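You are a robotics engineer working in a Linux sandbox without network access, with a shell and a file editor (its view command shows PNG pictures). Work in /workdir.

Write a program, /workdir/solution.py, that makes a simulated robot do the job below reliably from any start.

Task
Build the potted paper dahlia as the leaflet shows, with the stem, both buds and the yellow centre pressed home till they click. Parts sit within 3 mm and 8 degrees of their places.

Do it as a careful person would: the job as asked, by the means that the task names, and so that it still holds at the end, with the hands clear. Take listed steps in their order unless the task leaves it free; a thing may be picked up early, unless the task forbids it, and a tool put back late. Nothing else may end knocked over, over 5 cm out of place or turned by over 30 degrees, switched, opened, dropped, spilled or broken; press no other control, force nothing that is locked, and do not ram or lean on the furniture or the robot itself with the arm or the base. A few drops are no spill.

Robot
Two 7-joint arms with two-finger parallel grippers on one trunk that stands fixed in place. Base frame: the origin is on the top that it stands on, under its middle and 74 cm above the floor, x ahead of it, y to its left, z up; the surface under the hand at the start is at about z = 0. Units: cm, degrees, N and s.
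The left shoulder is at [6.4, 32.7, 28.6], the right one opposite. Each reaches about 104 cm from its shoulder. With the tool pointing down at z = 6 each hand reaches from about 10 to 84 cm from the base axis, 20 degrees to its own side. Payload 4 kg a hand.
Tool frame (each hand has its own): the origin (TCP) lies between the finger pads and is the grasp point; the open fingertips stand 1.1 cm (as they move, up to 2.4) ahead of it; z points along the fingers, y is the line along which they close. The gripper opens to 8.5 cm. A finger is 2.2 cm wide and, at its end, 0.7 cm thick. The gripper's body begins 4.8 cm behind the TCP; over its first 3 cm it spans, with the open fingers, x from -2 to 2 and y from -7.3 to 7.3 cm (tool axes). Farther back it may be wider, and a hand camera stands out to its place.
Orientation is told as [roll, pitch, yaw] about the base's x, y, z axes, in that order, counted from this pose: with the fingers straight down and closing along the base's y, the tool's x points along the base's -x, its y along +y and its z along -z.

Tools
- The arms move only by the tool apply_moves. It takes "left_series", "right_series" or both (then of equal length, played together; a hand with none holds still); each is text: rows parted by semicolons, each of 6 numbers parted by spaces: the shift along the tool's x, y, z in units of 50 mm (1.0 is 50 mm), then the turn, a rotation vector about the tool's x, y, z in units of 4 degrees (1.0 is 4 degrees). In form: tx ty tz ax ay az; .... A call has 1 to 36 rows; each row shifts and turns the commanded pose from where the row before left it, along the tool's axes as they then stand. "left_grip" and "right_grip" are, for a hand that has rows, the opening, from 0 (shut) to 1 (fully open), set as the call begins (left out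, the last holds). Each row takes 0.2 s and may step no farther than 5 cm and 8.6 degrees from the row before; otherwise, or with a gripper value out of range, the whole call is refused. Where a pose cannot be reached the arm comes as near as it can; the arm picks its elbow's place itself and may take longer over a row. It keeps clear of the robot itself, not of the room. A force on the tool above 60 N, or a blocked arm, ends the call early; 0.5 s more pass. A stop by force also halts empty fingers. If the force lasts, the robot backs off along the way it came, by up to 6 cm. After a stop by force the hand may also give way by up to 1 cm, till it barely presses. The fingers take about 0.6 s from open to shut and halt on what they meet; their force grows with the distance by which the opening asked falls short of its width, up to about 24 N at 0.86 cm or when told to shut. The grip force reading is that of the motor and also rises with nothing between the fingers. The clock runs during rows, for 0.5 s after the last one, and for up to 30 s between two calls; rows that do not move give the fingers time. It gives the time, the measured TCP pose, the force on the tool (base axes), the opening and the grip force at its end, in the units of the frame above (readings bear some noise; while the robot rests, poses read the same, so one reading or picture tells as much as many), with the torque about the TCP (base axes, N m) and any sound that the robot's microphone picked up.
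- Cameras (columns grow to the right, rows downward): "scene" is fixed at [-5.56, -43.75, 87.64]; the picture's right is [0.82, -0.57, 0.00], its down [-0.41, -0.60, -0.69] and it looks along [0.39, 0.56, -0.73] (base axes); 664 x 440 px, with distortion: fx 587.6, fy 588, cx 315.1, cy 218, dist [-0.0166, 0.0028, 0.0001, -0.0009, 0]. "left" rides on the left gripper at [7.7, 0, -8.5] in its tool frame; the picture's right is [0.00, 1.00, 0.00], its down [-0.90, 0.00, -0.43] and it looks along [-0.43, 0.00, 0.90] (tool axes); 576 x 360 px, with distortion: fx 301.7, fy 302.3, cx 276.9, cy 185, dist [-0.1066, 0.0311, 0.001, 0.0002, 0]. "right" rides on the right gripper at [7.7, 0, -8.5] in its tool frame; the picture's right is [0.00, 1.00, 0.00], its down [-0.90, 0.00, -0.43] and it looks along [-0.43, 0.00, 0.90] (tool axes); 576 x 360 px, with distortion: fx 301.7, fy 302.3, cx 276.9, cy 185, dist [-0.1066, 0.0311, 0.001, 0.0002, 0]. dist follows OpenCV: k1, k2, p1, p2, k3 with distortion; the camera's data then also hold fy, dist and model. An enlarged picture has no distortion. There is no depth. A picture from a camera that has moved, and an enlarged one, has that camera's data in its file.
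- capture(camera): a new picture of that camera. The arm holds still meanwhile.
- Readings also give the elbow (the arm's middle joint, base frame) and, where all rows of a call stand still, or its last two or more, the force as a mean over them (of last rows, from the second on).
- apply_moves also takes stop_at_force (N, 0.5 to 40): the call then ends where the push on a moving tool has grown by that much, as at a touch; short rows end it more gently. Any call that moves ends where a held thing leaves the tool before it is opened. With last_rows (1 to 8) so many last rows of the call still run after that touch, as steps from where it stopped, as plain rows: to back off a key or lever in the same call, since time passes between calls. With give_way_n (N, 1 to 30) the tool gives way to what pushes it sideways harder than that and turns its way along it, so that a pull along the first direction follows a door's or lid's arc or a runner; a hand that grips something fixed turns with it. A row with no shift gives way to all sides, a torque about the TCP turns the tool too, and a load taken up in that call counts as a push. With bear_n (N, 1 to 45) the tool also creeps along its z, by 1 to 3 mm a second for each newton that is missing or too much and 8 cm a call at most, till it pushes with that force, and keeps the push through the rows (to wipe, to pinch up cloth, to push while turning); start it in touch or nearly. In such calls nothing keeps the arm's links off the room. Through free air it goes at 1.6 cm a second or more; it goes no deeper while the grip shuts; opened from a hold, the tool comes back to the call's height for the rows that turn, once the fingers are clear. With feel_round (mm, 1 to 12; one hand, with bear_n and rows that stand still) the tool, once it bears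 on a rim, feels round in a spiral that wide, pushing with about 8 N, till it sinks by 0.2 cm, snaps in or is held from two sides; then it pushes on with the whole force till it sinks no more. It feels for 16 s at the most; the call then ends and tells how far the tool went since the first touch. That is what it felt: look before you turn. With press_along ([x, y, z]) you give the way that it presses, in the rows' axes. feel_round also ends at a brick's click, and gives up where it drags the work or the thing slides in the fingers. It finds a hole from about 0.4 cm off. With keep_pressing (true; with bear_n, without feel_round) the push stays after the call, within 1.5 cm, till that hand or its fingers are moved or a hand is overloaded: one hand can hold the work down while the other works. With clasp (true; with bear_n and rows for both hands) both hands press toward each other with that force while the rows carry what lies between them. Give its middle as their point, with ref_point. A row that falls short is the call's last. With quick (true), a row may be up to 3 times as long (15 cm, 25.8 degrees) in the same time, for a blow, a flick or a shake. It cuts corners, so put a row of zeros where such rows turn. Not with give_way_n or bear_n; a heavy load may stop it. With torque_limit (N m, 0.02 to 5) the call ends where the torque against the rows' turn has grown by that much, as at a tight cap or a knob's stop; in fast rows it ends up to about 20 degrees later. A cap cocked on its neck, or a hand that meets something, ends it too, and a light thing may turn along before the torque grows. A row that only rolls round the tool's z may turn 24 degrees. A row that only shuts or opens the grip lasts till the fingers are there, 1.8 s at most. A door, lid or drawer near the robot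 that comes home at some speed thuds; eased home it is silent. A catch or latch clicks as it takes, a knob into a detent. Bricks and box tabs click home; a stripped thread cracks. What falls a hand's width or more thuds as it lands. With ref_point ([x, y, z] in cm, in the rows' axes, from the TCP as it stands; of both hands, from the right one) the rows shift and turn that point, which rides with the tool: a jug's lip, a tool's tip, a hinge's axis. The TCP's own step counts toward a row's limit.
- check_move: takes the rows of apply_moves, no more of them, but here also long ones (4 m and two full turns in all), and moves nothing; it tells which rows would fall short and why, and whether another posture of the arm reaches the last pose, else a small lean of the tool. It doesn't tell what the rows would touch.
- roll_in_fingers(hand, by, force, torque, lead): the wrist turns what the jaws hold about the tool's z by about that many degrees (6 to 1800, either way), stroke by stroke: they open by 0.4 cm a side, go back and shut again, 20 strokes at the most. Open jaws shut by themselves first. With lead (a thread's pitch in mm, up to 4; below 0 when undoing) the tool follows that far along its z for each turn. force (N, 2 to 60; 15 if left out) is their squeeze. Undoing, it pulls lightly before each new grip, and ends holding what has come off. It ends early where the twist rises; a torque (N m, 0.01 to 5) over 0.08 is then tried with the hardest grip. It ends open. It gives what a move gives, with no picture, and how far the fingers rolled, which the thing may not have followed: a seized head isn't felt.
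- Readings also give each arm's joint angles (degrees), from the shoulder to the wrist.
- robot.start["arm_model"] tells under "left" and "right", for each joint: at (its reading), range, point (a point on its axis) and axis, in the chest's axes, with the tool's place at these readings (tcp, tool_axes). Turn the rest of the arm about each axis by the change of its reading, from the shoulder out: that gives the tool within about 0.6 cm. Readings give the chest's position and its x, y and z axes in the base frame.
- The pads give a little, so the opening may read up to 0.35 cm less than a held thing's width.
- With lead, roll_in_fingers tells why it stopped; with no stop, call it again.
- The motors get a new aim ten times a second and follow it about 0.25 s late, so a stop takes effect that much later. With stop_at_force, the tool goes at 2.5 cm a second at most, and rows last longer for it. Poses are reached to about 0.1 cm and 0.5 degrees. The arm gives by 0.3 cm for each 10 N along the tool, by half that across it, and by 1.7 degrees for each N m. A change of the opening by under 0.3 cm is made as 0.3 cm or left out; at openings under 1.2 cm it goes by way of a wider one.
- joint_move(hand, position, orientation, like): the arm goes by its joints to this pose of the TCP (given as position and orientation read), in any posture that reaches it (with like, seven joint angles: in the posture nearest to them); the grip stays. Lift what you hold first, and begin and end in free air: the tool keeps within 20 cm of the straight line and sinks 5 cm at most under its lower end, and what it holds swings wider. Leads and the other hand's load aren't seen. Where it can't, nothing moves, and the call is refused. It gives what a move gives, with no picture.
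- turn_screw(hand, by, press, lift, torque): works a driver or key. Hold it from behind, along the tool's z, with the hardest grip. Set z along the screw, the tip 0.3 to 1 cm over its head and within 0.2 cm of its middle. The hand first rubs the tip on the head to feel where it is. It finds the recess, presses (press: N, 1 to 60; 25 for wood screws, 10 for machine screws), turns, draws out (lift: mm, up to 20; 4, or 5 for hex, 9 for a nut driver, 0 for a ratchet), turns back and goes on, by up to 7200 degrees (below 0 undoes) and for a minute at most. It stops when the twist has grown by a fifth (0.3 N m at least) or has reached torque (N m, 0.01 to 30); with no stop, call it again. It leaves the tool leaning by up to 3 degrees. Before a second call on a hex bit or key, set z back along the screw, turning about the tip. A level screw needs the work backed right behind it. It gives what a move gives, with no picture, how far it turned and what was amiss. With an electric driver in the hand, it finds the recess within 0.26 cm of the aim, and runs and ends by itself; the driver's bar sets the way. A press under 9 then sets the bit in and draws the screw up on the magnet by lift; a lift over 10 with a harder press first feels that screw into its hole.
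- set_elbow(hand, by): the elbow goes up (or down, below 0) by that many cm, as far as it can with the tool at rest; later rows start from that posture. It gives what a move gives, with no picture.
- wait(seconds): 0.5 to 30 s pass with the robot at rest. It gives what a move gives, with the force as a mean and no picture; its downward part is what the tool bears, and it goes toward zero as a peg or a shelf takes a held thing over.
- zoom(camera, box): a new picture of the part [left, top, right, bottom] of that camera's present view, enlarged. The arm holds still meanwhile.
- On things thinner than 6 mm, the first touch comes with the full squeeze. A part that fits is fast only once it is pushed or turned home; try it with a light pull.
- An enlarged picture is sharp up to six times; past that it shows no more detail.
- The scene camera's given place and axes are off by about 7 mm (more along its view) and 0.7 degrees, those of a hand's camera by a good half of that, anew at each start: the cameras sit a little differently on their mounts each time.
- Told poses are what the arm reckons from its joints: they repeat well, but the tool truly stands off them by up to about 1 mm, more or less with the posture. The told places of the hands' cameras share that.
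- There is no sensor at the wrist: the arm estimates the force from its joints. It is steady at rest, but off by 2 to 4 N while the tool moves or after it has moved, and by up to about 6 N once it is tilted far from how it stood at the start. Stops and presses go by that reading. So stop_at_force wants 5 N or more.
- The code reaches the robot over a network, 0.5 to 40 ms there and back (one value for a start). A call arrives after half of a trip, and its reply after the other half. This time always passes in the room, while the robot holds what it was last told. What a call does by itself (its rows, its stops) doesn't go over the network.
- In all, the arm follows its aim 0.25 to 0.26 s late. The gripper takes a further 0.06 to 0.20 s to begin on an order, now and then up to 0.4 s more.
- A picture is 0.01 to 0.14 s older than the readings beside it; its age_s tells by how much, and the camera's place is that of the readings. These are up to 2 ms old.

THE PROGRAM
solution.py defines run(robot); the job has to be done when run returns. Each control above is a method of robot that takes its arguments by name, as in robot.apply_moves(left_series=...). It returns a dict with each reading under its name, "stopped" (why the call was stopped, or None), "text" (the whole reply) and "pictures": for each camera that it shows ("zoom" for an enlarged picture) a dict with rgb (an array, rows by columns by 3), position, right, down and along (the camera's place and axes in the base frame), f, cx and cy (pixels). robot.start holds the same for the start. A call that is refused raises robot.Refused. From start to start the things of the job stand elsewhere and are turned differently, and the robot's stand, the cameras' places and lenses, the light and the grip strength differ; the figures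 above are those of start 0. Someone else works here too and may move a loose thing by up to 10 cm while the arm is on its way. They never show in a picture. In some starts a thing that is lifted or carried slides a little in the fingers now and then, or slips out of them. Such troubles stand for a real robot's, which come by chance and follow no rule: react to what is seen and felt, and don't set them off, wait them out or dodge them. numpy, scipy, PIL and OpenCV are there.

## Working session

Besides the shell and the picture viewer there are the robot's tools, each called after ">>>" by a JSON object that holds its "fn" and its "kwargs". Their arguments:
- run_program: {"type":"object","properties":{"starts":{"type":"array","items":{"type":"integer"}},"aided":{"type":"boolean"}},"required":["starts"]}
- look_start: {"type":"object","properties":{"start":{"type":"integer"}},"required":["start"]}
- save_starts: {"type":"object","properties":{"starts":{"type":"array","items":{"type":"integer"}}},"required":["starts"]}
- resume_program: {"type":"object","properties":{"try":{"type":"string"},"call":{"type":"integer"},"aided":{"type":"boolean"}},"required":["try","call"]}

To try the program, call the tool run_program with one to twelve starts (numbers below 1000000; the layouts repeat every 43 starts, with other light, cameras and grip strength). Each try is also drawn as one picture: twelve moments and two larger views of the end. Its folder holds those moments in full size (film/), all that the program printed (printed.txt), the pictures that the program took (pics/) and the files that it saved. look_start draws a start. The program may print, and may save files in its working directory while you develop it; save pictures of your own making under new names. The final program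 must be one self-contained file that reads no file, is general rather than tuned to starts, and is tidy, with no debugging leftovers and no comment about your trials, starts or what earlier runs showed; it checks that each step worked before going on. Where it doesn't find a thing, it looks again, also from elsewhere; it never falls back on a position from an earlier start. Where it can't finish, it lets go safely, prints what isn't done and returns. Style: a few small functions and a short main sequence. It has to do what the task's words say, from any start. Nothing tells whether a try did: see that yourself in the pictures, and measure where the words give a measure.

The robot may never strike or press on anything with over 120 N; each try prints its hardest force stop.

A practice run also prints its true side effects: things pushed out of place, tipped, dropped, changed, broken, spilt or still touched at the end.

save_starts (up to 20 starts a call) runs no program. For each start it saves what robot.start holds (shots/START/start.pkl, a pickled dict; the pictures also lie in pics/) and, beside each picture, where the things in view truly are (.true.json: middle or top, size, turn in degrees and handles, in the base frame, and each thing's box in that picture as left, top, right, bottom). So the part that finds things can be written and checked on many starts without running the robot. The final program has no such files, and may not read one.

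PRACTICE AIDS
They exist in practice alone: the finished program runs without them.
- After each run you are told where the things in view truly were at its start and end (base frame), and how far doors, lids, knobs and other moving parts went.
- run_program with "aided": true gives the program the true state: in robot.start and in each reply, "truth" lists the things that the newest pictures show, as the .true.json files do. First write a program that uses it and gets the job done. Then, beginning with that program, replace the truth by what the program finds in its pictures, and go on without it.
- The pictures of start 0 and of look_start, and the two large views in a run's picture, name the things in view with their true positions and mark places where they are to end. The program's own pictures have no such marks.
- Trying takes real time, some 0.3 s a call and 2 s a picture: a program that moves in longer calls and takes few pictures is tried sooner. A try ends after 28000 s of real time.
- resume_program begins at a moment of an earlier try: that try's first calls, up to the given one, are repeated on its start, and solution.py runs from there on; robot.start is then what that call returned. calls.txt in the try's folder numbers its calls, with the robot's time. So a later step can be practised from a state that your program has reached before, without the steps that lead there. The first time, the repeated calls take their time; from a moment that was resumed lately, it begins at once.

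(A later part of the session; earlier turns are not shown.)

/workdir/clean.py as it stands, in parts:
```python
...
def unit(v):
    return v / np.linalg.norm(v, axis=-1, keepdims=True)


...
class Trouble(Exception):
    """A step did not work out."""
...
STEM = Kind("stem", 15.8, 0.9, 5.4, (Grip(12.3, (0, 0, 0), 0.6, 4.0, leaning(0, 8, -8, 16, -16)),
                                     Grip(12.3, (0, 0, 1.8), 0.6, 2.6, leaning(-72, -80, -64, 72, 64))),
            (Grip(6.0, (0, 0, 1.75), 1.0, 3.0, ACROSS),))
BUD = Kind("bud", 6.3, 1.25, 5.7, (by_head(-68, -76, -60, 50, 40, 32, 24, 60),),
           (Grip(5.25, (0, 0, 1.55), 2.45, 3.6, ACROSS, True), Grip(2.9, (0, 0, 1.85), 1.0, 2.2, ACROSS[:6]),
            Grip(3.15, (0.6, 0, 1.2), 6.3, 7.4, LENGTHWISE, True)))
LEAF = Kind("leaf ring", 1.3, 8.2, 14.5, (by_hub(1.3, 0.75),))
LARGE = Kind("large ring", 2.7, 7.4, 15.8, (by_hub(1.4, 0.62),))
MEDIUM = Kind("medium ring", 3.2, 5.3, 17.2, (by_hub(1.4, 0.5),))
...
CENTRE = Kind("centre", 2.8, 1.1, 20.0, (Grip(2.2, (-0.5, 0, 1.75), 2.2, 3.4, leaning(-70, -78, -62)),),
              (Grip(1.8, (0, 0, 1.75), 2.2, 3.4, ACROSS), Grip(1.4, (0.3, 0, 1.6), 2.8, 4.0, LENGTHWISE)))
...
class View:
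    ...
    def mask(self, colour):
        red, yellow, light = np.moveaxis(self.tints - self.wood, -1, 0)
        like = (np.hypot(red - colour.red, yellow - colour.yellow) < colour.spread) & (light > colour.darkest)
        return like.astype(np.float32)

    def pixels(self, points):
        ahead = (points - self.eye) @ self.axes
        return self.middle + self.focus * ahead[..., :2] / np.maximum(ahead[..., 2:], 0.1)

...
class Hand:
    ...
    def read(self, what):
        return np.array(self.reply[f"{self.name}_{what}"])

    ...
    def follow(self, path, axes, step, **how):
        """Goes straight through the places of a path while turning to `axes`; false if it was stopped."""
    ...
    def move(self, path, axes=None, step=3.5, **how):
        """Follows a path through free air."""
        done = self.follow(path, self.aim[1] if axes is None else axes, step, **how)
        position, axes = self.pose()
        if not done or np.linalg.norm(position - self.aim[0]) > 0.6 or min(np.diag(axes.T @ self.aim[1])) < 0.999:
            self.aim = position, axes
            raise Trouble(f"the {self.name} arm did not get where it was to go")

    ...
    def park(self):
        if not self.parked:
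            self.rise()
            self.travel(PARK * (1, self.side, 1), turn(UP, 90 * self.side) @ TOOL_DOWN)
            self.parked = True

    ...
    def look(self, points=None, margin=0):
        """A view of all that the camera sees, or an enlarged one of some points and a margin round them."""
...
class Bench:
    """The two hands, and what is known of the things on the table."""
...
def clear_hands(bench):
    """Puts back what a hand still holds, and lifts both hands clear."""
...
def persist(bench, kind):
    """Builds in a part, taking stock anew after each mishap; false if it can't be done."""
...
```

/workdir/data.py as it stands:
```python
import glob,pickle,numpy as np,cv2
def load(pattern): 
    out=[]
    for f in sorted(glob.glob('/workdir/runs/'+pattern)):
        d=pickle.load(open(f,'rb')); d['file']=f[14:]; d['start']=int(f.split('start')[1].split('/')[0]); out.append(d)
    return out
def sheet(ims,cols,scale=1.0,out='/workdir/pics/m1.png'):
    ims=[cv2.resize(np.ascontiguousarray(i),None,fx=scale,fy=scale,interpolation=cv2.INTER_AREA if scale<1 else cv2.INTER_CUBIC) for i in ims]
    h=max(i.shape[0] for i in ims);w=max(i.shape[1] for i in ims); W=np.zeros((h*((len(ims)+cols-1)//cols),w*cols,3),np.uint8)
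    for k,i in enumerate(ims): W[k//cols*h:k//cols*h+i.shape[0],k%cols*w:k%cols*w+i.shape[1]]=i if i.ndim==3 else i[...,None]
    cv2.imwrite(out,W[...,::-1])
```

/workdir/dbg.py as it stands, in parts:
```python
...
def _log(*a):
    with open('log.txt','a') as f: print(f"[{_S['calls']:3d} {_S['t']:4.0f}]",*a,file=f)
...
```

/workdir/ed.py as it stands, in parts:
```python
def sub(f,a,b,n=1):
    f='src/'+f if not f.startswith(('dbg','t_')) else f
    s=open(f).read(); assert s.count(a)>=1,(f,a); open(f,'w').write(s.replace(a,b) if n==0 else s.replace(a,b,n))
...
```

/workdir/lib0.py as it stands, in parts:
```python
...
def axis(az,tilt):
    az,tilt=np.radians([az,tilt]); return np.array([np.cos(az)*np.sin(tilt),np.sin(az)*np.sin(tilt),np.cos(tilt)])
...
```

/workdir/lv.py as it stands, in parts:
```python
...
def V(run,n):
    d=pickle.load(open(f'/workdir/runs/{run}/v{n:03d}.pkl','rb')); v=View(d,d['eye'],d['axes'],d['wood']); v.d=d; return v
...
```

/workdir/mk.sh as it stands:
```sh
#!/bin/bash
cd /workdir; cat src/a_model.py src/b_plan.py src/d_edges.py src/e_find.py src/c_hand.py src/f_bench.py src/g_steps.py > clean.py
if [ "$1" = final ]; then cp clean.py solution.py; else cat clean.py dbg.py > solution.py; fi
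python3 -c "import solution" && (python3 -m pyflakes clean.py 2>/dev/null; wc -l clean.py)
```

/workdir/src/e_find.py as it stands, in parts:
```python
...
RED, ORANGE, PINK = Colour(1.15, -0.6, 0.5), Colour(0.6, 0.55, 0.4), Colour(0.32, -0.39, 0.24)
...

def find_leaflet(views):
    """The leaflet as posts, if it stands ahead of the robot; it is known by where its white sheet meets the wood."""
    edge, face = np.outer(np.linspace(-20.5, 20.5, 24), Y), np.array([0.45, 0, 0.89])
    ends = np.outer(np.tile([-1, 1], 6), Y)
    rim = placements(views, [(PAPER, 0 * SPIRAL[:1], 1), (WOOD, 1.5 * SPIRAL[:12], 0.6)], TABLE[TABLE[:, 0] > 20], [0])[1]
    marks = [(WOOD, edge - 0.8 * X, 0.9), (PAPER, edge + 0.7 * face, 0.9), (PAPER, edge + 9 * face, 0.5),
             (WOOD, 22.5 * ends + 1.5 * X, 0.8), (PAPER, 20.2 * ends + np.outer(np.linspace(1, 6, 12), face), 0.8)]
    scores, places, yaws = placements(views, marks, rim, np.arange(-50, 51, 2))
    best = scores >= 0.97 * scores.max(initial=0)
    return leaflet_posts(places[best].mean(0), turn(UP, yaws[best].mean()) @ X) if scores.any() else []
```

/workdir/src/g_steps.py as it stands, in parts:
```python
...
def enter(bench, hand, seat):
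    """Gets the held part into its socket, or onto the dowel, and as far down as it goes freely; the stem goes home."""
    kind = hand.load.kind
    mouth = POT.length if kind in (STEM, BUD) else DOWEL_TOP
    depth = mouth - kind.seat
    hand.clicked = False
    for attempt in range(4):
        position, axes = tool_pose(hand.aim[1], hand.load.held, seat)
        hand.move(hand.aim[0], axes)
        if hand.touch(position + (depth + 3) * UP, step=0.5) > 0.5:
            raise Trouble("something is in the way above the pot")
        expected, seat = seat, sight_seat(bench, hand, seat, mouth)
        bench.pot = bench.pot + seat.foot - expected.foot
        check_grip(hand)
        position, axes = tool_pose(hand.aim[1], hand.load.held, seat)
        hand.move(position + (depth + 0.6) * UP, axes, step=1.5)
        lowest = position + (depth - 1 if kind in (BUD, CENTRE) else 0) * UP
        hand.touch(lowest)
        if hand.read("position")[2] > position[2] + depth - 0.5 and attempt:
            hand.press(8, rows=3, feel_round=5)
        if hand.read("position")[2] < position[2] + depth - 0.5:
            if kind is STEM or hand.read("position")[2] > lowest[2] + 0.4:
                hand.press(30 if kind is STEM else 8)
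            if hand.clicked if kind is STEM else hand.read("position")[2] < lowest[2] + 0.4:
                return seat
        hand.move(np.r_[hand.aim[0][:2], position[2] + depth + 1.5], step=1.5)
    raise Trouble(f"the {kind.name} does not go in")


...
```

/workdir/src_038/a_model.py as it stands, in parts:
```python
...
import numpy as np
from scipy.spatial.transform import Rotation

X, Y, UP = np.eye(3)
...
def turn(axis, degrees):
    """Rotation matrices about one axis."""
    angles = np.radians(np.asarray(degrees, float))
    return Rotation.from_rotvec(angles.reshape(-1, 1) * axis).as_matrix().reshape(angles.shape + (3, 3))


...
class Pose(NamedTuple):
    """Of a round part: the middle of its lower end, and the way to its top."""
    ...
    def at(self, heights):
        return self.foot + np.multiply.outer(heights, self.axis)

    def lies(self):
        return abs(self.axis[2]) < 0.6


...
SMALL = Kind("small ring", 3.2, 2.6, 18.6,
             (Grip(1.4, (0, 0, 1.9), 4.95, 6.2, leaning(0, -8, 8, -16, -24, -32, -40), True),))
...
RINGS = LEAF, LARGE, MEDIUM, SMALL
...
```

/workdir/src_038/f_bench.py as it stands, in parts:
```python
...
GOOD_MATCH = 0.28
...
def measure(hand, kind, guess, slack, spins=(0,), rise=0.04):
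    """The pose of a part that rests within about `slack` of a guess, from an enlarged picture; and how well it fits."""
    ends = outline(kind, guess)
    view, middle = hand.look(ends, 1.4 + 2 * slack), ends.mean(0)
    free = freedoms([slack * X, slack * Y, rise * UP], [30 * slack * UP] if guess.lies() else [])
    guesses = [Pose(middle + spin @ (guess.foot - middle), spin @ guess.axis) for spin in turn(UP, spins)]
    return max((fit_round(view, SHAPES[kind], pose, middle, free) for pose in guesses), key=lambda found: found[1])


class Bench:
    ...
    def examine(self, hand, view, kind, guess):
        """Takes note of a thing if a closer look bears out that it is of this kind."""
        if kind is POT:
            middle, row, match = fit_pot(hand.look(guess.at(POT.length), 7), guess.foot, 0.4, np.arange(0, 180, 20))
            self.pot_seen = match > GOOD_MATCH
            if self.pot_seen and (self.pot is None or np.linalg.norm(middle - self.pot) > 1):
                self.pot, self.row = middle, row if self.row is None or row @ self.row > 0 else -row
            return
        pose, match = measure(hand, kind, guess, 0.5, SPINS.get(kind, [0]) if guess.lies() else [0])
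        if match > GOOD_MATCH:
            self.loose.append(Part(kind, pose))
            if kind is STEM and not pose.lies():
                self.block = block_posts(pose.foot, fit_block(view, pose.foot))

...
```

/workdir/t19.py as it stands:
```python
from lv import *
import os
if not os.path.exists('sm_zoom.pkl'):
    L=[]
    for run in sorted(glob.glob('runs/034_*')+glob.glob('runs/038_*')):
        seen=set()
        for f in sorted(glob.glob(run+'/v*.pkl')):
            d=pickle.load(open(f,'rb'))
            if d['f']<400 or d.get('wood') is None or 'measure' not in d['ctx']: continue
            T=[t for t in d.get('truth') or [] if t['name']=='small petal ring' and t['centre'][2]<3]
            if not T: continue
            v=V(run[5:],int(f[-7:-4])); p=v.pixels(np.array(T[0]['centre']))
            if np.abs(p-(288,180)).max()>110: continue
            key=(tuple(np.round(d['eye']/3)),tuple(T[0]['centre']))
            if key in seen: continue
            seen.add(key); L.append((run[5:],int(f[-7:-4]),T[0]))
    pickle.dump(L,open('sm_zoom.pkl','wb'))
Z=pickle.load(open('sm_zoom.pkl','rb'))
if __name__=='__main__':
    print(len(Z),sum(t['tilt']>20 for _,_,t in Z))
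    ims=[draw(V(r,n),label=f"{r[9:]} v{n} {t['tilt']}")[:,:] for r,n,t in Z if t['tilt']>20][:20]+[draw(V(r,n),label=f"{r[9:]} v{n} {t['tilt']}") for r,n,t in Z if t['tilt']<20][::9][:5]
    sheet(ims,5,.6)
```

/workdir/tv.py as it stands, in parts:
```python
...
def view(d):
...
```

```bash
cd /workdir && python - <<'EOF'
from ed import *
sub('a_model.py','from scipy.spatial.transform import Rotation','from scipy.optimize import least_squares\nfrom scipy.spatial.transform import Rotation')
sub('e_find.py','''def find_leaflet(views):''','''def fit_tipped_cup(view, middle):
    """The pose of the small ring on its side that is outlined like the pink patch in a view, and how well it matches."""
    spokes = turn(UP, np.arange(0, 360, 15)) @ X
    cup = np.concatenate([h * UP + r * spokes for h, r in ((0.35, 1.2), (1.75, 2.32), (2.85, 2.5), (3, 2.4))])
    patch = np.argwhere(cv2.morphologyEx(view.mask(PINK), cv2.MORPH_OPEN, np.ones((5, 5))))[:, ::-1]
    extents, scale = (patch @ spokes.T[:2]).max(0, initial=-1e3), (middle - view.eye) @ view.axes[:, 2] / view.focus

    def misfit(guess):
        points = (*guess[:2], 0.66) + cup @ (turn(UP, guess[2]) @ turn(Y, 47.5)).T
        return ((view.pixels(points) @ spokes.T[:2]).max(0) - extents) * scale

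    best = min((least_squares(misfit, (*middle[:2], yaw)) for yaw in range(0, 360, 45)), key=lambda found: found.cost)
    return Pose(np.r_[best.x[:2], 0.66], turn(UP, best.x[2]) @ turn(Y, 47.5) @ UP), 0.55 - 3 * best.fun.std()


def find_leaflet(views):''')
sub('f_bench.py','[30 * slack * UP] if guess.lies() else [])','[30 * slack * UP])')
sub('f_bench.py','''        if match > GOOD_MATCH:
            self.loose.append''','''        if kind is SMALL and match < 0.35:
            pose, match = fit_tipped_cup(hand.look(guess.at(1.6), 3.4), guess.at(1.6))
        if match > GOOD_MATCH:
            self.loose.append''')
sub('g_steps.py','''    hand.clicked = False
    for attempt in range(4):''','''    play = 0.9 if kind in RINGS else 0.4  # a ring slides down the rest by itself
    hand.clicked = False
    for attempt in range(4):''')
sub('g_steps.py','''hand.read("position")[2] < lowest[2] + 0.4:
                return''','''hand.read("position")[2] < lowest[2] + play:
                return''')
sub('g_steps.py','''hand.read("position")[2] > lowest[2] + 0.4:''','''hand.read("position")[2] > lowest[2] + play:''')
EOF
./mk.sh; cat t11.py | head -20; cat > t21.py <<'EOF'
from t19 import *
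import time
for r,n,t in Z:
    v=V(r,n)
    if v.eye[2]>40 and t['tilt']>20:
        t0=time.time(); p,q=fit_tipped_cup(v,np.array(t['centre'])+(.5,-.4,0))
        print(r[4:],n,t['tilt'],f"q {q:.2f} az {np.degrees(np.arctan2(p.axis[1],p.axis[0])):.0f}",np.round(p.at(1.6)-t['centre'],2),f'{time.time()-t0:.2f}s')
EOF
python t21.py
```

```text
1168 clean.py
from lv import *
np.set_printoptions(precision=1,suppress=True)
def load_bench(f):
    d=pickle.load(open(f,'rb')); b=Bench.__new__(Bench); b.__dict__.update(d); b.loose=[Part(KINDS[n],Pose(f,a)) for n,f,a in d['loose']]; b.tried=Counter(); b.hands={}; return b
if __name__=='__main__':
    b=load_bench('runs/028_start10/bench116.pkl'); print(b.pot,b.row,b.sockets)
    g=BUD.grips[0]
    for side in (1,-1):
      for l in (-76,-68,68):
        ax=leaning(l)[0]; v=plan_visit(side,BUD,g,Pose(g.at-g.hold*ax,ax),b.seats(BUD)[0],b.posts_at_seat(BUD,2))
        print(side,l,round(v.cost,1),v.path[0],v.path[-1],'z',v.axes[:,2],v.joints,'wrist',v.path[0]-WRIST*v.axes[:,2])
start1 245 47 q 0.41 az -25 [ 0.05 -0.24  0.04] 0.04s
start1 250 48 q 0.42 az 95 [ 0.07 -0.26  0.04] 0.05s
start1 265 48 q 0.42 az 94 [ 0.09 -0.21  0.04] 0.04s
start1 279 48 q 0.42 az 95 [ 0.34 -0.21  0.04] 0.04s
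start13 142 48 q 0.44 az 91 [ 0.11 -0.17  0.04] 0.04s
start13 176 48 q 0.41 az 92 [0.05 0.14 0.04] 0.05s
start13 221 48 q 0.39 az 93 [ 0.18 -0.26  0.04] 0.05s
start13 227 48 q 0.43 az 92 [ 0.12 -0.3   0.04] 0.04s
start13 265 48 q 0.40 az 91 [0.   0.21 0.04] 0.04s
start16 89 47 q 0.42 az -113 [-0.1   0.06  0.04] 0.04s
start16 95 47 q 0.38 az -121 [ 0.15 -0.24  0.04] 0.05s
start16 108 47 q -0.00 az 56 [-0.14 -1.09  0.04] 0.07s
start16 177 47 q 0.34 az -125 [ 0.17 -0.31  0.04] 0.04s
start3 117 48 q 0.41 az -8 [ 0.1  -0.52  0.04] 0.05s
start3 123 48 q 0.31 az -3 [ 0.11 -0.51  0.04] 0.05s
start3 142 48 q 0.39 az -3 [ 0.13 -0.55  0.04] 0.04s
start3 193 48 q 0.40 az -10 [0.13 0.1  0.04] 0.05s
start3 199 48 q 0.41 az -5 [ 0.16 -0.63  0.04] 0.04s
start3 206 48 q 0.34 az -8 [ 0.17 -0.61  0.04] 0.06s
start3 212 48 q 0.42 az -10 [0.08 0.12 0.04] 0.04s
start3 224 48 q 0.42 az -11 [ 0.14 -0.5   0.04] 0.04s
start7 85 47 q 0.42 az 42 [ 0.11 -0.41  0.04] 0.04s
start7 93 47 q 0.45 az 43 [ 0.03 -0.39  0.04] 0.04s
start7 131 47 q 0.44 az 41 [0.05 0.38 0.04] 0.04s
start7 137 47 q 0.43 az 43 [ 0.05 -0.38  0.04] 0.05s
start7 144 47 q 0.30 az 42 [-0.07 -0.77  0.04] 0.04s
start7 257 47 q 0.32 az 42 [-0.03 -0.75  0.04] 0.04s
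start8 37 180 q 0.33 az 79 [-0.06  0.19  0.14] 0.11s
start8 44 180 q 0.33 az -25 [-0.02 -0.23  0.14] 0.06s
```

```bash
cd /workdir && cat > x5.py <<'EOF'
ORDER=(STEM,SMALL,BUD,BUD,LEAF,LARGE,MEDIUM,CENTRE); SMALL.seat=14.5
_left={STEM:1,SMALL:3}; _rng=None
_take=take
def take(bench,part,grasp):
    kind=part.kind
    if kind is SMALL and part.pose.axis[2]<.9: _left[SMALL]=0
    hand=_take(bench,part,grasp)
    if _left.get(kind):
        _left[kind]-=1
        p=grasp.visit.path; h=_rng.uniform(5,25); way=unit(p[4]-p[5])
        hand.move([*p[1:4],p[5]+way*h] if h<10 else [p[1],p[3]+(p[0]-p[3])*min(1,(h-10)/max(p[0][2]-p[3][2],1))])
        z=hand.read('position')[2]; hand.load=None
        d=turn(UP,_rng.uniform(0,360))@X*_rng.choice([0,1,3])+4*UP
        hand.follow(hand.aim[0]+d,hand.aim[1],1.5,gap=hand.read('finger_gap')+.6); hand.aim=hand.pose()
        _log('EXP dropped',kind.name,f'from {z:.0f}')
        raise Trouble('dropped on purpose')
    return hand
def _run(robot):
    global _rng
    _rng=np.random.default_rng(int(abs(robot.start['right_position'][0]*100+robot.start['left_position'][0]*1000)))
    bench=Bench(robot)
    for kind in ORDER[:2]:
        ok=persist(bench,kind); _log('EXP RESULT',kind.name,ok)
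        if not ok: break
    clear_hands(bench)
    for hand in bench.hands.values(): hand.park()
EOF
cat clean.py dbg.py x5.py > solution.py
```

```text
(no output)
```

>>> {"fn": "run_program", "kwargs": {"starts": [1,2,3,4,6,7,8,11,20,41], "aided": true}}

```text
start 1: the program ran to its end; ended at 557 s after 230 calls; force stops 0; side effects: none; picture: runs/039_start1/film.png
truly, at the start (base frame, cm): plaster-filled pot middle [28.8, -5.4, 3.8], turned 57.0 degrees; leaf ring middle [47.4, 39.8, 0.7], turned 97.0 degrees; large petal ring middle [22.1, -36.5, 1.3], turned -95.0 degrees; medium petal ring middle [39.2, 18.2, 1.6], turned -6.0 degrees; small petal ring middle [15.4, 6.8, 1.6], turned 116.0 degrees; dahlia stem middle [42.5, -25.0, 8.6], turned -90.0 degrees; dahlia bud middle [53.7, -1.4, 0.8], turned 102.0 degrees; dahlia bud middle [50.9, -19.2, 0.8], turned 9.0 degrees; dahlia centre middle [46.8, -2.3, 1.0], turned 64.0 degrees; leaflet middle [67.4, 4.4, 13.3], turned -92.0 degrees; dye tub middle [72.0, -41.5, 2.7], turned -115.0 degrees; plaster tub middle [73.0, -53.0, 4.0], turned -90.0 degrees; drilled block middle [42.5, -25.0, 1.4], turned -90.0 degrees; dye tub middle [74.0, -36.0, 2.7], turned -80.0 degrees; dye tub middle [67.0, -63.0, 2.7], turned -70.0 degrees; dye tub middle [75.0, -61.5, 2.7], turned -85.0 degrees
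truly, at the end (base frame, cm): plaster-filled pot middle [28.8, -5.4, 3.8], turned 58.0 degrees; leaf ring middle [47.4, 39.8, 0.7], turned 97.0 degrees; large petal ring middle [22.1, -36.5, 1.3], turned -95.0 degrees; medium petal ring middle [39.2, 18.2, 1.6], turned -6.0 degrees; small petal ring middle [28.8, -5.4, 16.1], turned -127.0 degrees; dahlia stem middle [28.8, -5.4, 13.3], turned -87.0 degrees; dahlia bud middle [53.7, -1.4, 0.8], turned 102.0 degrees; dahlia bud middle [50.9, -19.4, 0.8], turned -48.0 degrees; dahlia centre middle [43.1, 2.8, 1.0], turned -2.0 degrees
dropped on purpose
dropped on purpose

start 2: the program ran to its end; ended at 773 s after 381 calls; force stops 0; side effects: none; picture: runs/039_start2/film.png
truly, at the start (base frame, cm): plaster-filled pot middle [16.7, 15.0, 3.8], turned 77.0 degrees; leaf ring middle [23.8, 39.9, 0.7], turned -85.0 degrees; large petal ring middle [18.3, -20.1, 1.3], turned 6.0 degrees; medium petal ring middle [31.6, 8.3, 1.6], turned -11.0 degrees; small petal ring middle [39.7, 23.3, 1.6], turned 160.0 degrees; dahlia stem middle [39.1, -18.2, 8.6], turned -78.0 degrees; dahlia bud middle [30.7, -6.5, 0.8], turned -47.0 degrees; dahlia bud middle [45.5, 5.0, 0.8], turned -49.0 degrees; drilled block middle [39.1, -18.2, 1.4], turned -78.0 degrees; leaflet middle [64.1, 9.8, 13.3], turned -83.0 degrees; ribbon reel middle [58.5, 56.5, 1.1], turned -90.0 degrees; ribbon reel middle [56.5, 63.5, 1.1], turned -90.0 degrees; ribbon reel middle [51.0, 69.0, 1.1], turned -90.0 degrees; crepe fold middle [67.0, 55.0, 1.8], turned -89.0 degrees; ribbon reel middle [58.0, 70.0, 1.1], turned -90.0 degrees; crepe fold middle [67.0, 55.0, 0.6], turned -94.0 degrees
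truly, at the end (base frame, cm): leaf ring middle [23.8, 39.9, 0.7], turned -85.0 degrees; medium petal ring middle [31.6, 8.3, 1.6], turned -11.0 degrees; small petal ring middle [16.7, 14.9, 16.1], turned 16.0 degrees; dahlia stem middle [16.7, 14.9, 13.3], turned 152.0 degrees; dahlia bud middle [45.5, 5.0, 0.8], turned -49.0 degrees
the centre slipped out of the fingers
dropped on purpose
dropped on purpose
dropped on purpose
dropped on purpose

start 3: the program ran to its end; ended at 723 s after 338 calls; force stops 0; side effects: none; picture: runs/039_start3/film.png
truly, at the start (base frame, cm): plaster-filled pot middle [28.8, -17.3, 3.8], turned -98.0 degrees; leaf ring middle [22.0, 4.9, 0.7], turned 149.0 degrees; large petal ring middle [23.6, -53.9, 1.3], turned 159.0 degrees; medium petal ring middle [46.3, -4.4, 1.6], turned 87.0 degrees; small petal ring middle [16.8, -25.9, 1.6], turned 1.0 degrees; dahlia stem middle [42.6, -44.6, 8.6], turned -84.0 degrees; dahlia bud middle [14.2, -14.7, 0.8], turned 153.0 degrees; dahlia bud middle [17.8, -38.8, 0.8], turned -131.0 degrees; dahlia centre middle [40.9, -29.6, 1.0], turned 110.0 degrees; drilled block middle [42.6, -44.6, 1.4], turned -84.0 degrees; leaflet middle [66.7, -21.6, 13.3], turned -95.0 degrees; dye tub middle [72.0, -56.5, 2.7], turned -115.0 degrees; ribbon reel middle [63.5, 31.5, 1.1], turned -90.0 degrees
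truly, at the end (base frame, cm): plaster-filled pot middle [28.8, -17.4, 3.8], turned -98.0 degrees; large petal ring middle [23.6, -53.9, 1.3], turned 159.0 degrees; medium petal ring middle [46.3, -4.4, 1.6], turned 87.0 degrees; small petal ring middle [28.7, -17.4, 16.1], turned -137.0 degrees; dahlia stem middle [28.8, -17.4, 13.3], turned -37.0 degrees; dahlia bud middle [14.2, -14.7, 0.8], turned 153.0 degrees; dahlia bud middle [17.8, -38.8, 0.8], turned -131.0 degrees; dahlia centre middle [40.9, -29.6, 1.0], turned 110.0 degrees
dropped on purpose
dropped on purpose
the small ring does not go in

start 4: the program ran to its end; ended at 492 s after 230 calls; force stops 0; side effects: none; picture: runs/039_start4/film.png
truly, at the start (base frame, cm): plaster-filled pot middle [35.4, 11.1, 3.8], turned -146.0 degrees; leaf ring middle [22.7, 31.2, 0.7], turned 87.0 degrees; large petal ring middle [17.2, -14.9, 1.3], turned 165.0 degrees; medium petal ring middle [19.0, 2.2, 1.6], turned 10.0 degrees; small petal ring middle [39.6, 27.6, 1.6], turned -175.0 degrees; dahlia stem middle [39.6, -15.5, 8.6], turned -86.0 degrees; dahlia bud middle [37.9, -3.5, 0.8], turned -11.0 degrees; dahlia bud middle [35.5, -32.7, 0.8], turned 40.0 degrees; dahlia centre middle [46.2, -1.0, 1.0], turned -47.0 degrees; drilled block middle [39.6, -15.5, 1.4], turned -86.0 degrees; leaflet middle [66.4, -4.0, 13.3], turned -90.0 degrees
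truly, at the end (base frame, cm): plaster-filled pot middle [35.4, 11.0, 3.8], turned -146.0 degrees; leaf ring middle [22.7, 31.2, 0.7], turned 87.0 degrees; large petal ring middle [17.2, -14.9, 1.3], turned 165.0 degrees; medium petal ring middle [19.0, 2.2, 1.6], turned 10.0 degrees; small petal ring middle [35.4, 11.0, 16.1], turned -76.0 degrees; dahlia stem middle [35.4, 11.0, 13.3], turned -105.0 degrees; dahlia bud middle [37.9, -3.5, 0.8], turned -11.0 degrees; dahlia bud middle [35.5, -32.7, 0.8], turned 40.0 degrees; dahlia centre middle [49.0, 20.8, 1.0], turned -120.0 degrees
dropped on purpose
dropped on purpose

start 6: the program ran to its end; ended at 635 s after 308 calls; force stops 0; side effects: none; picture: runs/039_start6/film.png
truly, at the start (base frame, cm): plaster-filled pot middle [34.8, -4.0, 3.8], turned 176.0 degrees; leaf ring middle [29.0, 24.3, 0.7], turned -40.0 degrees; large petal ring middle [32.6, -20.5, 1.3], turned -93.0 degrees; medium petal ring middle [13.7, -2.8, 1.6], turned -77.0 degrees; small petal ring middle [48.0, 9.5, 1.6], turned -129.0 degrees; dahlia stem middle [47.3, -16.5, 8.6], turned -95.0 degrees; dahlia bud middle [16.6, -19.2, 0.8], turned -149.0 degrees; dahlia bud middle [48.2, -36.7, 0.8], turned -135.0 degrees; dahlia centre middle [40.6, 4.9, 1.0], turned -14.0 degrees; leaflet middle [64.9, 0.0, 13.3], turned -90.0 degrees; drilled block middle [47.3, -16.5, 1.4], turned -95.0 degrees
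truly, at the end (base frame, cm): plaster-filled pot middle [34.8, -4.0, 3.8], turned 176.0 degrees; leaf ring middle [29.0, 24.3, 0.7], turned -40.0 degrees; large petal ring middle [32.6, -20.5, 1.3], turned -93.0 degrees; medium petal ring middle [13.7, -2.8, 1.6], turned -77.0 degrees; small petal ring middle [34.8, -4.0, 16.1], turned 111.0 degrees; dahlia stem middle [34.8, -4.0, 13.3], turned -90.0 degrees; dahlia bud middle [16.6, -19.2, 0.8], turned -149.0 degrees; dahlia bud middle [48.2, -36.7, 0.8], turned -135.0 degrees; dahlia centre middle [22.1, 9.1, 1.0], turned -86.0 degrees
dropped on purpose
dropped on purpose
dropped on purpose

start 7: the program ran to its end; ended at 816 s after 429 calls; force stops 0; side effects: none; picture: runs/039_start7/film.png
truly, at the start (base frame, cm): plaster-filled pot middle [35.0, -1.4, 3.8], turned -63.0 degrees; leaf ring middle [24.6, 44.9, 0.7], turned -5.0 degrees; large petal ring middle [13.7, -15.1, 1.3], turned -2.0 degrees; medium petal ring middle [15.4, 16.4, 1.6], turned -166.0 degrees; small petal ring middle [37.2, 19.5, 1.6], turned 65.0 degrees; dahlia stem middle [38.8, -22.3, 8.6], turned -84.0 degrees; dahlia bud middle [48.2, -30.1, 0.8], turned 30.0 degrees; dahlia bud middle [45.6, -7.3, 0.8], turned -95.0 degrees; dahlia centre middle [21.7, 5.6, 1.0], turned 53.0 degrees; leaflet middle [66.3, 1.9, 13.3], turned -89.0 degrees; drilled block middle [38.8, -22.3, 1.4], turned -84.0 degrees
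truly, at the end (base frame, cm): plaster-filled pot middle [35.0, -1.4, 3.8], turned -63.0 degrees; leaf ring middle [24.6, 44.9, 0.7], turned -5.0 degrees; large petal ring middle [13.7, -15.1, 1.3], turned -2.0 degrees; medium petal ring middle [15.4, 16.4, 1.6], turned -166.0 degrees; small petal ring middle [37.2, 19.5, 1.6], turned 65.0 degrees; dahlia stem middle [25.2, -39.9, 0.9], turned 8.0 degrees; dahlia bud middle [48.2, -30.1, 0.8], turned 30.0 degrees; dahlia bud middle [45.6, -7.3, 0.8], turned -95.0 degrees; dahlia centre middle [21.7, 5.6, 1.0], turned 53.0 degrees
dropped on purpose
the stem slipped out of the fingers
the pot is no longer where it was
the pot is no longer where it was
the pot is no longer where it was
the stem slipped out of the fingers

start 8: the program ran to its end; ended at 600 s after 276 calls; force stops 0; side effects: none; picture: runs/039_start8/film.png
truly, at the start (base frame, cm): plaster-filled pot middle [38.3, 8.5, 3.8], turned 149.0 degrees; leaf ring middle [43.6, 31.1, 0.7], turned -123.0 degrees; large petal ring middle [21.8, -12.7, 1.3], turned 20.0 degrees; medium petal ring middle [23.9, 28.7, 1.6], turned 89.0 degrees; small petal ring middle [22.8, 11.2, 1.6], turned -47.0 degrees; dahlia stem middle [52.4, -1.2, 8.6], turned -84.0 degrees; dahlia bud middle [52.3, 13.1, 0.8], turned -61.0 degrees; dahlia bud middle [46.8, -11.3, 0.8], turned 135.0 degrees; dahlia centre middle [15.5, 2.6, 1.0], turned -56.0 degrees; drilled block middle [52.4, -1.2, 1.4], turned -84.0 degrees; leaflet middle [68.5, 5.6, 13.3], turned -88.0 degrees; dye tub middle [72.0, -26.5, 2.7], turned -115.0 degrees; dye tub middle [74.0, -21.0, 2.7], turned -80.0 degrees
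truly, at the end (base frame, cm): plaster-filled pot middle [38.3, 8.6, 3.8], turned 150.0 degrees; leaf ring middle [43.6, 31.1, 0.7], turned -123.0 degrees; large petal ring middle [21.8, -12.7, 1.3], turned 20.0 degrees; medium petal ring middle [23.9, 28.7, 1.6], turned 89.0 degrees; small petal ring middle [38.3, 8.6, 16.1], turned 58.0 degrees; dahlia stem middle [38.3, 8.6, 13.3], turned -29.0 degrees; dahlia bud middle [52.5, 13.2, 0.8], turned -5.0 degrees; dahlia bud middle [46.8, -11.3, 0.8], turned 135.0 degrees; dahlia centre middle [15.5, 2.6, 1.0], turned -56.0 degrees
dropped on purpose
dropped on purpose
the small ring does not go in

start 11: the program ran to its end; ended at 890 s after 417 calls; force stops 0; side effects: none; picture: runs/039_start11/film.png
truly, at the start (base frame, cm): plaster-filled pot middle [23.8, 5.6, 3.8], turned -80.0 degrees; leaf ring middle [31.5, 32.7, 0.7], turned 1.0 degrees; large petal ring middle [17.4, -12.4, 1.3], turned -103.0 degrees; medium petal ring middle [42.9, 6.1, 1.6], turned 86.0 degrees; small petal ring middle [23.0, 18.9, 1.6], turned -73.0 degrees; dahlia stem middle [40.8, -12.8, 8.6], turned -97.0 degrees; dahlia bud middle [41.3, 20.1, 0.8], turned 92.0 degrees; dahlia bud middle [35.2, -29.5, 0.8], turned 143.0 degrees; dahlia centre middle [13.8, 3.2, 1.0], turned -74.0 degrees; drilled block middle [40.8, -12.8, 1.4], turned -97.0 degrees; leaflet middle [64.0, 3.0, 13.3], turned -87.0 degrees; ribbon reel middle [58.5, 56.5, 1.1], turned -90.0 degrees; crepe fold middle [67.0, 55.0, 1.8], turned -89.0 degrees
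truly, at the end (base frame, cm): plaster-filled pot middle [23.8, 5.6, 3.8], turned -80.0 degrees; leaf ring middle [31.5, 32.7, 0.7], turned 1.0 degrees; large petal ring middle [17.4, -12.4, 1.3], turned -103.0 degrees; medium petal ring middle [42.9, 6.1, 1.6], turned 86.0 degrees; small petal ring middle [23.7, 5.6, 16.1], turned -89.0 degrees; dahlia stem middle [23.8, 5.6, 13.3], turned 39.0 degrees; dahlia bud middle [41.3, 20.1, 0.8], turned 92.0 degrees; dahlia bud middle [35.4, -29.3, 0.8], turned 87.0 degrees; dahlia centre middle [21.8, -27.1, 1.0], turned -143.0 degrees
dropped on purpose
the pot is no longer where it was
dropped on purpose
dropped on purpose
dropped on purpose

start 20: the program ran to its end; ended at 437 s after 212 calls; force stops 0; side effects: none; picture: runs/039_start20/film.png
truly, at the start (base frame, cm): plaster-filled pot middle [35.4, 3.6, 3.8], turned 33.0 degrees; leaf ring middle [39.6, 28.0, 0.7], turned -152.0 degrees; large petal ring middle [24.7, -30.4, 1.3], turned 12.0 degrees; medium petal ring middle [10.0, 14.0, 1.6], turned 134.0 degrees; small petal ring middle [49.6, -5.9, 1.6], turned 128.0 degrees; dahlia stem middle [41.8, -31.8, 8.6], turned -107.0 degrees; dahlia bud middle [49.5, -25.4, 0.8], turned 21.0 degrees; dahlia bud middle [50.5, -16.4, 0.8], turned 6.0 degrees; dahlia centre middle [23.7, -16.3, 1.0], turned 141.0 degrees; leaflet middle [67.9, 1.8, 13.3], turned -88.0 degrees; drilled block middle [41.8, -31.8, 1.4], turned -107.0 degrees; dye tub middle [72.0, -46.5, 2.7], turned -115.0 degrees; plaster tub middle [73.0, -58.0, 4.0], turned -90.0 degrees; dye tub middle [74.0, -41.0, 2.7], turned -80.0 degrees; dye tub middle [67.0, -68.0, 2.7], turned -70.0 degrees; dye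 tub middle [75.0, -66.5, 2.7], turned -85.0 degrees
truly, at the end (base frame, cm): plaster-filled pot middle [35.4, 3.6, 3.8], turned 33.0 degrees; leaf ring middle [39.6, 28.0, 0.7], turned -152.0 degrees; large petal ring middle [24.7, -30.4, 1.3], turned 12.0 degrees; medium petal ring middle [10.0, 14.0, 1.6], turned 134.0 degrees; small petal ring middle [35.4, 3.7, 16.1], turned -131.0 degrees; dahlia stem middle [35.4, 3.6, 13.3], turned 57.0 degrees; dahlia bud middle [49.6, -25.6, 0.8], turned -36.0 degrees; dahlia bud middle [50.5, -16.4, 0.8], turned 6.0 degrees; dahlia centre middle [23.7, -16.3, 1.0], turned 141.0 degrees
dropped on purpose
dropped on purpose

start 41: the program ran to its end; ended at 692 s after 336 calls; force stops 0; side effects: none; picture: runs/039_start41/film.png
truly, at the start (base frame, cm): plaster-filled pot middle [26.9, 7.6, 3.8], turned 90.0 degrees; leaf ring middle [28.8, 46.3, 0.7], turned 63.0 degrees; large petal ring middle [23.9, -21.3, 1.3], turned 88.0 degrees; medium petal ring middle [34.0, 24.7, 1.6], turned 100.0 degrees; small petal ring middle [22.9, 24.1, 1.6], turned 23.0 degrees; dahlia stem middle [41.0, -19.7, 8.6], turned -116.0 degrees; dahlia bud middle [34.9, -3.4, 0.8], turned -62.0 degrees; dahlia bud middle [44.7, 6.8, 0.8], turned -176.0 degrees; dahlia centre middle [8.3, 6.7, 1.0], turned -7.0 degrees; drilled block middle [41.0, -19.7, 1.4], turned -116.0 degrees; leaflet middle [65.8, 6.4, 13.3], turned -105.0 degrees; dye tub middle [74.0, -26.0, 2.7], turned -80.0 degrees; dye tub middle [72.0, -31.5, 2.7], turned -115.0 degrees; ribbon reel middle [63.5, 56.5, 1.1], turned -90.0 degrees
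truly, at the end (base frame, cm): plaster-filled pot middle [26.9, 7.6, 3.8], turned 90.0 degrees; leaf ring middle [28.8, 46.3, 0.7], turned 63.0 degrees; large petal ring middle [23.9, -21.3, 1.3], turned 88.0 degrees; medium petal ring middle [34.0, 24.7, 1.6], turned 100.0 degrees; small petal ring middle [26.9, 7.5, 16.1], turned -32.0 degrees; dahlia stem middle [26.9, 7.6, 13.3], turned -67.0 degrees; dahlia bud middle [34.9, -3.4, 0.8], turned -62.0 degrees; dahlia bud middle [44.7, 6.8, 0.8], turned -176.0 degrees; dahlia centre middle [49.1, 18.0, 1.0], turned -76.0 degrees
dropped on purpose
dropped on purpose
dropped on purpose
dropped on purpose
```

```bash
cd /workdir && ./mk.sh; cat > sq.sh <<'EOF'
#!/bin/bash
# compact log: sq.sh run from-pattern to-pattern
sed -n "/$2/,/${3:-END}/p" runs/$1/log.txt | grep -Ev "measure v[0-9]+ \w+ [a-z ]+ 0\.5 |pot v" | sed -e "s/stopped in row/row/; s/ heard None//; s/'stop_at_force': 6/touch/; s/ hand)/)/; s/  */ /g; s/| row [0-9]* ([a-z]*): FORCE//" | cut -c1-170
EOF
chmod +x sq.sh; ./sq.sh 039_start7 "EXP dropped" | head -48; grep -h "TAKE stem" runs/039_*/log.txt | grep -v "lean -\?[018] \|lean -\?16" | cut -c12-
```

```text
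1168 clean.py
[ 59 116] EXP dropped stem from 35
[ 59 116] TROUBLE build_in dropped on purpose
[100 173] TAKE stem 1 cost 8.8 width 0.6 lean -80 (22.5 -21.6 2.8)
[104 216] measure v73 left stem 0.3 q 0.58 mid (26.02 -19.09 0.86) tilt 88 az 39 ERR (0.02 -0.09 -0.04) tilt 88 yaw -50.0
[106 217] measure v74 left stem 0.15 q 0.57 mid (26.07 -19.06 0.85) tilt 88 az 39 ERR (0.07 -0.06 -0.05) tilt 88 yaw -50.0
[112 224] left {} (22.46 -21.99 7.04) F (-0 1 -2) gap 0.0 | row 1 (left): the held thing left the tool
[112 224] TROUBLE take the stem slipped out of the fingers
[154 277] TAKE stem 1 cost 13.7 width 0.6 lean -80 (22.2 -21.9 2.8)
[158 319] measure v108 left stem 0.3 q 0.58 mid (25.67 -19.44 0.85) tilt 88 az 39 ERR (-0.03 -0.14 -0.05) tilt 88 yaw -50.0
[160 321] measure v109 left stem 0.15 q 0.58 mid (25.74 -19.42 0.83) tilt 88 az 39 ERR (0.04 -0.12 -0.07) tilt 88 yaw -50.0
[167 331] grip v110 stem q 0.24 F 32.1 gap 0.56 at (0.69 -0.17 5.45) lean (-76.8 0.1) tilt 85 TRUE (-4.37 0.03 2.56) tilt 88 err (0.77 -0.20 3.89)
[169 339] carried cost 0.9 (37.6 3.0 18.3)
[172 343] TROUBLE sight_seat the pot is no longer where it was
[175 353] PUT DOWN stem (31.9 -14.4 0.6)
[221 409] TAKE stem 1 cost 17.3 width 0.6 lean -80 (22.4 -21.9 2.8)
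[225 451] measure v146 left stem 0.3 q 0.58 mid (25.83 -19.49 0.85) tilt 88 az 39 ERR (-0.07 -0.09 -0.05) tilt 88 yaw -51.0
[227 453] measure v147 left stem 0.15 q 0.57 mid (25.92 -19.40 0.85) tilt 88 az 39 ERR (0.02 0.00 -0.05) tilt 88 yaw -51.0
[234 463] grip v148 stem q 0.23 F 31.7 gap 0.6 at (0.01 0.04 1.77) lean (-80.0 0.0) tilt 88 TRUE (-4.23 0.01 2.48) tilt 88 err (-0.09 0.03 0.06)
[236 472] carried cost 0.6 (35.9 -0.3 18.0)
[239 475] TROUBLE sight_seat the pot is no longer where it was
[242 485] PUT DOWN stem (32.1 -14.4 0.6)
[290 545] TAKE stem 1 cost 21.2 width 0.6 lean -80 (22.4 -22.0 2.8)
[294 588] measure v186 left stem 0.3 q 0.57 mid (25.96 -19.53 0.85) tilt 88 az 39 ERR (-0.04 -0.13 0.05) tilt 88 yaw -51.0
[296 589] measure v187 left stem 0.15 q 0.58 mid (25.97 -19.45 0.83) tilt 88 az 39 ERR (-0.03 -0.05 0.03) tilt 88 yaw -51.0
[303 599] grip v188 stem q 0.24 F 32.2 gap 0.56 at (0.73 0.11 5.42) lean (-77.2 0.6) tilt 85 TRUE (-4.31 -0.00 2.49) tilt 88 err (0.75 0.07 3.91)
[305 608] carried cost 0.9 (37.8 2.9 18.2)
[308 611] TROUBLE sight_seat the pot is no longer where it was
[311 621] PUT DOWN stem (32.1 -14.5 0.6)
[358 681] TAKE stem 1 cost 11.5 width 1.0 lean -95 (27.8 -17.8 2.5)
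[362 723] measure v225 left stem 0.3 q 0.52 mid (26.03 -19.56 0.89) tilt 88 az 39 ERR (0.03 -0.06 -0.01) tilt 88 yaw -51.0
[364 724] measure v226 left stem 0.15 q 0.55 mid (26.04 -19.53 0.92) tilt 88 az 39 ERR (0.04 -0.03 0.02) tilt 88 yaw -51.0
[372 742] carried cost 3.7 (24.6 -36.9 2.5)
[372 742] PUT DOWN stem (23.7 -31.2 0.6)
[415 785] TAKE stem -1 cost 9.3 width 0.6 lean -72 (25.8 -43.4 2.7)
[418 794] measure v260 right stem 0.3 q 0.56 mid (25.06 -39.15 0.84) tilt 88 az 99 ERR (0.06 -0.15 0.04) tilt 88 yaw 9.0
[420 796] measure v261 right stem 0.15 q 0.56 mid (25.04 -39.11 0.84) tilt 88 az 99 ERR (0.04 -0.11 0.04) tilt 88 yaw 9.0
[426 803] right {} (25.73 -43.68 9.32) F (-2 -2 -0) gap 0.0 | row 1 (right): the held thing left the tool
[426 803] TROUBLE take the stem slipped out of the fingers
[426 803] EXP RESULT stem False
[429 816] END real 1963 cpu 398 pictures 261
TAKE stem -1 cost 14.0 width 1.0 lean -95 (51.0 -12.7 2.5)
TAKE stem -1 cost 9.7 width 0.6 lean -80 (51.8 -43.0 2.8)
TAKE stem -1 cost 11.1 width 0.6 lean -72 (51.8 -42.3 2.7)
TAKE stem 1 cost 8.8 width 0.6 lean -80 (22.5 -21.6 2.8)
TAKE stem 1 cost 13.7 width 0.6 lean -80 (22.2 -21.9 2.8)
TAKE stem 1 cost 17.3 width 0.6 lean -80 (22.4 -21.9 2.8)
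TAKE stem 1 cost 21.2 width 0.6 lean -80 (22.4 -22.0 2.8)
TAKE stem 1 cost 11.5 width 1.0 lean -95 (27.8 -17.8 2.5)
TAKE stem -1 cost 9.3 width 0.6 lean -72 (25.8 -43.4 2.7)
```

```bash
cd /workdir && for s in 1 2 3 4 6 8 11 20 41; do echo "== $s"; ./sq.sh 039_start$s "dropped stem" "RESULT stem" | grep -E "EXP|TAKE|TROUBLE|measure.* stem 0.15|grip|IN PLACE" | grep -v purpose| cut -c1-150; done; python lv.py 039_start7 110 111 148 149 188 73
```

```text
== 1
[ 81 198] EXP dropped stem from 24
[121 250] TAKE stem 1 cost 1.2 width 0.6 lean 8 (42.4 -24.8 13.0)
[127 302] measure v75 left stem 0.15 q 0.49 mid (42.45 -24.88 8.66) tilt 0 az -180 ERR (0.05 0.12 0.06) tilt 0 yaw -87.0
[134 312] grip v76 stem q 0.45 F 29.1 gap 0.6 at (-0.04 -0.01 -0.11) lean (8.1 0.0) tilt 0 TRUE (0.46 -0.03 4.32) tilt 0 err (0.12 0.02 -0.07)
[140 320] grip v78 stem q 0.48 F 29.6 gap 0.6 at (-0.04 -0.00 -0.11) lean (8.1 0.1) tilt 0 TRUE (0.44 0.05 4.31) tilt 0 err (0.14 -0.06 -0.06)
[147 337] EXP RESULT stem True
== 2
[131 220] EXP dropped stem from 21
[183 274] TAKE stem -1 cost 1.3 width 0.6 lean -0 (39.2 -18.1 13.0)
[188 310] measure v134 right stem 0.15 q 0.49 mid (39.13 -18.10 8.59) tilt 0 az -180 ERR (-0.07 0.10 -0.01) tilt 0 yaw -88.0
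[195 320] grip v135 stem q 0.43 F 33.8 gap 0.59 at (-0.05 -0.01 0.12) lean (0.1 -0.2) tilt 0 TRUE (-0.07 0.01 4.47) tilt 0 err (0.02 -0.00 0.05)
[201 336] grip v137 stem q 0.30 F 34.1 gap 0.59 at (-0.07 0.01 0.12) lean (0.2 -0.1) tilt 0 TRUE (-0.06 -0.03 4.43) tilt 0 err (0.01 0.05 0.09)
[208 352] EXP RESULT stem True
== 3
[ 59 115] EXP dropped stem from 37
[ 99 165] TAKE stem -1 cost 1.6 width 0.6 lean 8 (42.4 -44.4 13.0)
[104 200] measure v74 right stem 0.15 q 0.48 mid (42.46 -44.60 8.61) tilt 0 az -180 ERR (-0.04 -0.00 0.01) tilt 0 yaw -54.0
[111 210] grip v75 stem q 0.51 F 41.8 gap 0.59 at (-0.04 -0.01 0.04) lean (8.5 -0.1) tilt 1 TRUE (0.58 0.06 4.25) tilt 0 err (0.03 -0.06 0.14)
[117 220] grip v77 stem q 0.47 F 41.8 gap 0.59 at (-0.05 -0.01 0.04) lean (8.6 -0.1) tilt 0 TRUE (0.53 0.04 4.28) tilt 0 err (0.07 -0.04 0.11)
[124 236] EXP RESULT stem True
== 4
[ 82 137] EXP dropped stem from 29
[126 184] TAKE stem 1 cost 1.2 width 0.6 lean 8 (39.6 -15.4 13.0)
[132 237] measure v83 left stem 0.15 q 0.47 mid (39.59 -15.57 8.67) tilt 0 az -180 ERR (-0.01 -0.07 0.07) tilt 0 yaw -104.0
[139 246] grip v84 stem q 0.51 F 22.6 gap 0.55 at (0.01 0.00 0.04) lean (8.5 0.0) tilt 0 TRUE (0.57 0.06 4.33) tilt 0 err (0.08 -0.06 0.06)
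[145 255] grip v86 stem q 0.52 F 22.4 gap 0.55 at (0.00 0.00 0.04) lean (8.5 0.1) tilt 0 TRUE (0.63 -0.00 4.31) tilt 1 err (0.02 -0.00 0.08)
[152 271] EXP RESULT stem True
== 6
[ 79 143] EXP dropped stem from 30
[117 186] TAKE stem 1 cost 1.2 width 0.6 lean 8 (47.4 -16.3 13.0)
[123 228] measure v72 left stem 0.15 q 0.48 mid (47.16 -16.46 8.63) tilt 0 az -180 ERR (-0.14 0.04 0.03) tilt 0 yaw -83.0
[130 237] grip v73 stem q 0.52 F 36.6 gap 0.55 at (0.24 -0.01 2.00) lean (8.5 0.0) tilt 0 TRUE (0.74 -0.00 6.35) tilt 0 err (0.15 -0.00 0.00)
[136 245] grip v75 stem q 0.52 F 36.5 gap 0.55 at (0.23 -0.00 2.00) lean (8.7 0.0) tilt 0 TRUE (0.73 -0.02 6.38) tilt 0 err (0.16 0.01 -0.03)
[143 261] EXP RESULT stem True
== 8
[ 40 94] EXP dropped stem from 35
[ 60 129] TAKE stem -1 cost 1.2 width 0.6 lean 8 (45.5 4.4 13.0)
[ 65 166] measure v34 right stem 0.15 q 0.41 mid (45.21 4.38 8.49) tilt 0 az -180 ERR (-0.29 -0.12 0.59) tilt 0 yaw -27.0
[ 72 175] grip v35 stem q 0.43 F 32.0 gap 0.55 at (-0.04 0.01 0.47) lean (7.8 0.1) tilt 0 TRUE (0.32 0.00 5.09) tilt 0 err (0.24 -0.01 -0.27)
[ 78 183] grip v37 stem q 0.45 F 31.9 gap 0.55 at (-0.06 0.01 0.44) lean (8.1 0.1) tilt 0 TRUE (0.35 -0.00 4.96) tilt 1 err (0.22 0.00 -0.17)
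[ 85 200] EXP RESULT stem True
== 11
[ 81 166] EXP dropped stem from 24
[123 221] TAKE stem -1 cost 14.0 width 1.0 lean -95 (51.0 -12.7 2.5)
[128 266] measure v78 right stem 0.15 q 0.50 mid (52.28 -14.88 0.91) tilt 88 az 123 ERR (0.08 0.02 0.01) tilt 88 yaw -146.0
[144 292] TAKE stem -1 cost 9.7 width 0.6 lean -80 (51.8 -43.0 2.8)
[149 299] measure v82 right stem 0.15 q 0.54 mid (48.97 -38.96 0.85) tilt 88 az 123 ERR (0.07 0.04 -0.05) tilt 88 yaw -146.0
[156 309] grip v83 stem q 0.27 F 24.2 gap 0.59 at (0.05 -0.01 1.71) lean (-79.8 0.1) tilt 88 TRUE (-4.32 0.08 2.52) tilt 89 err (0.04 -0.10 -0.03)
[161 325] TROUBLE sight_seat the pot is no longer where it was
[213 406] TAKE stem -1 cost 11.1 width 0.6 lean -72 (51.8 -42.3 2.7)
[218 448] measure v123 right stem 0.15 q 0.54 mid (49.18 -38.78 0.85) tilt 88 az 124 ERR (0.08 0.02 -0.05) tilt 88 yaw -146.0
[225 458] grip v124 stem q 0.34 F 24.5 gap 0.59 at (-0.02 0.01 1.82) lean (-72.0 0.1) tilt 88 TRUE (-4.19 0.10 3.11) tilt 88 err (-0.02 -0.10 0.06)
[231 474] grip v126 stem q 0.33 F 24.2 gap 0.59 at (-0.07 0.01 1.87) lean (-72.0 0.1) tilt 0 TRUE (-4.14 -0.01 3.16) tilt 0 err (-0.12 0.01 0.06)
[238 490] EXP RESULT stem True
== 20
[ 61 116] EXP dropped stem from 18
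[103 164] TAKE stem -1 cost 1.3 width 0.6 lean -0 (41.8 -31.6 13.0)
[108 199] measure v75 right stem 0.15 q 0.49 mid (41.80 -31.75 8.64) tilt 0 az -180 ERR (-0.00 0.05 0.04) tilt 0 yaw -108.0
[115 208] grip v76 stem q 0.46 F 35.1 gap 0.59 at (-0.03 -0.02 0.05) lean (0.5 -0.2) tilt 0 TRUE (-0.03 0.02 4.42) tilt 0 err (0.04 -0.02 0.03)
[121 228] grip v78 stem q 0.39 F 34.6 gap 0.59 at (-0.04 -0.01 0.05) lean (0.5 -0.1) tilt 0 TRUE (-0.08 -0.00 4.41) tilt 0 err (0.08 -0.00 0.04)
[128 244] EXP RESULT stem True
== 41
[ 91 154] EXP dropped stem from 20
[140 210] TAKE stem 1 cost 1.2 width 0.6 lean 8 (40.8 -19.5 13.0)
[146 252] measure v94 left stem 0.15 q 0.48 mid (40.86 -19.68 8.63) tilt 0 az -180 ERR (-0.04 0.02 0.03) tilt 0 yaw -96.0
[153 262] grip v95 stem q 0.47 F 35.0 gap 0.59 at (-0.03 -0.01 0.02) lean (8.2 -0.0) tilt 0 TRUE (0.52 0.05 4.32) tilt 0 err (0.08 -0.06 0.06)
[159 271] grip v97 stem q 0.44 F 34.7 gap 0.59 at (-0.03 -0.00 0.02) lean (8.3 0.0) tilt 0 TRUE (0.50 0.05 4.32) tilt 0 err (0.10 -0.06 0.05)
[166 288] EXP RESULT stem True
```

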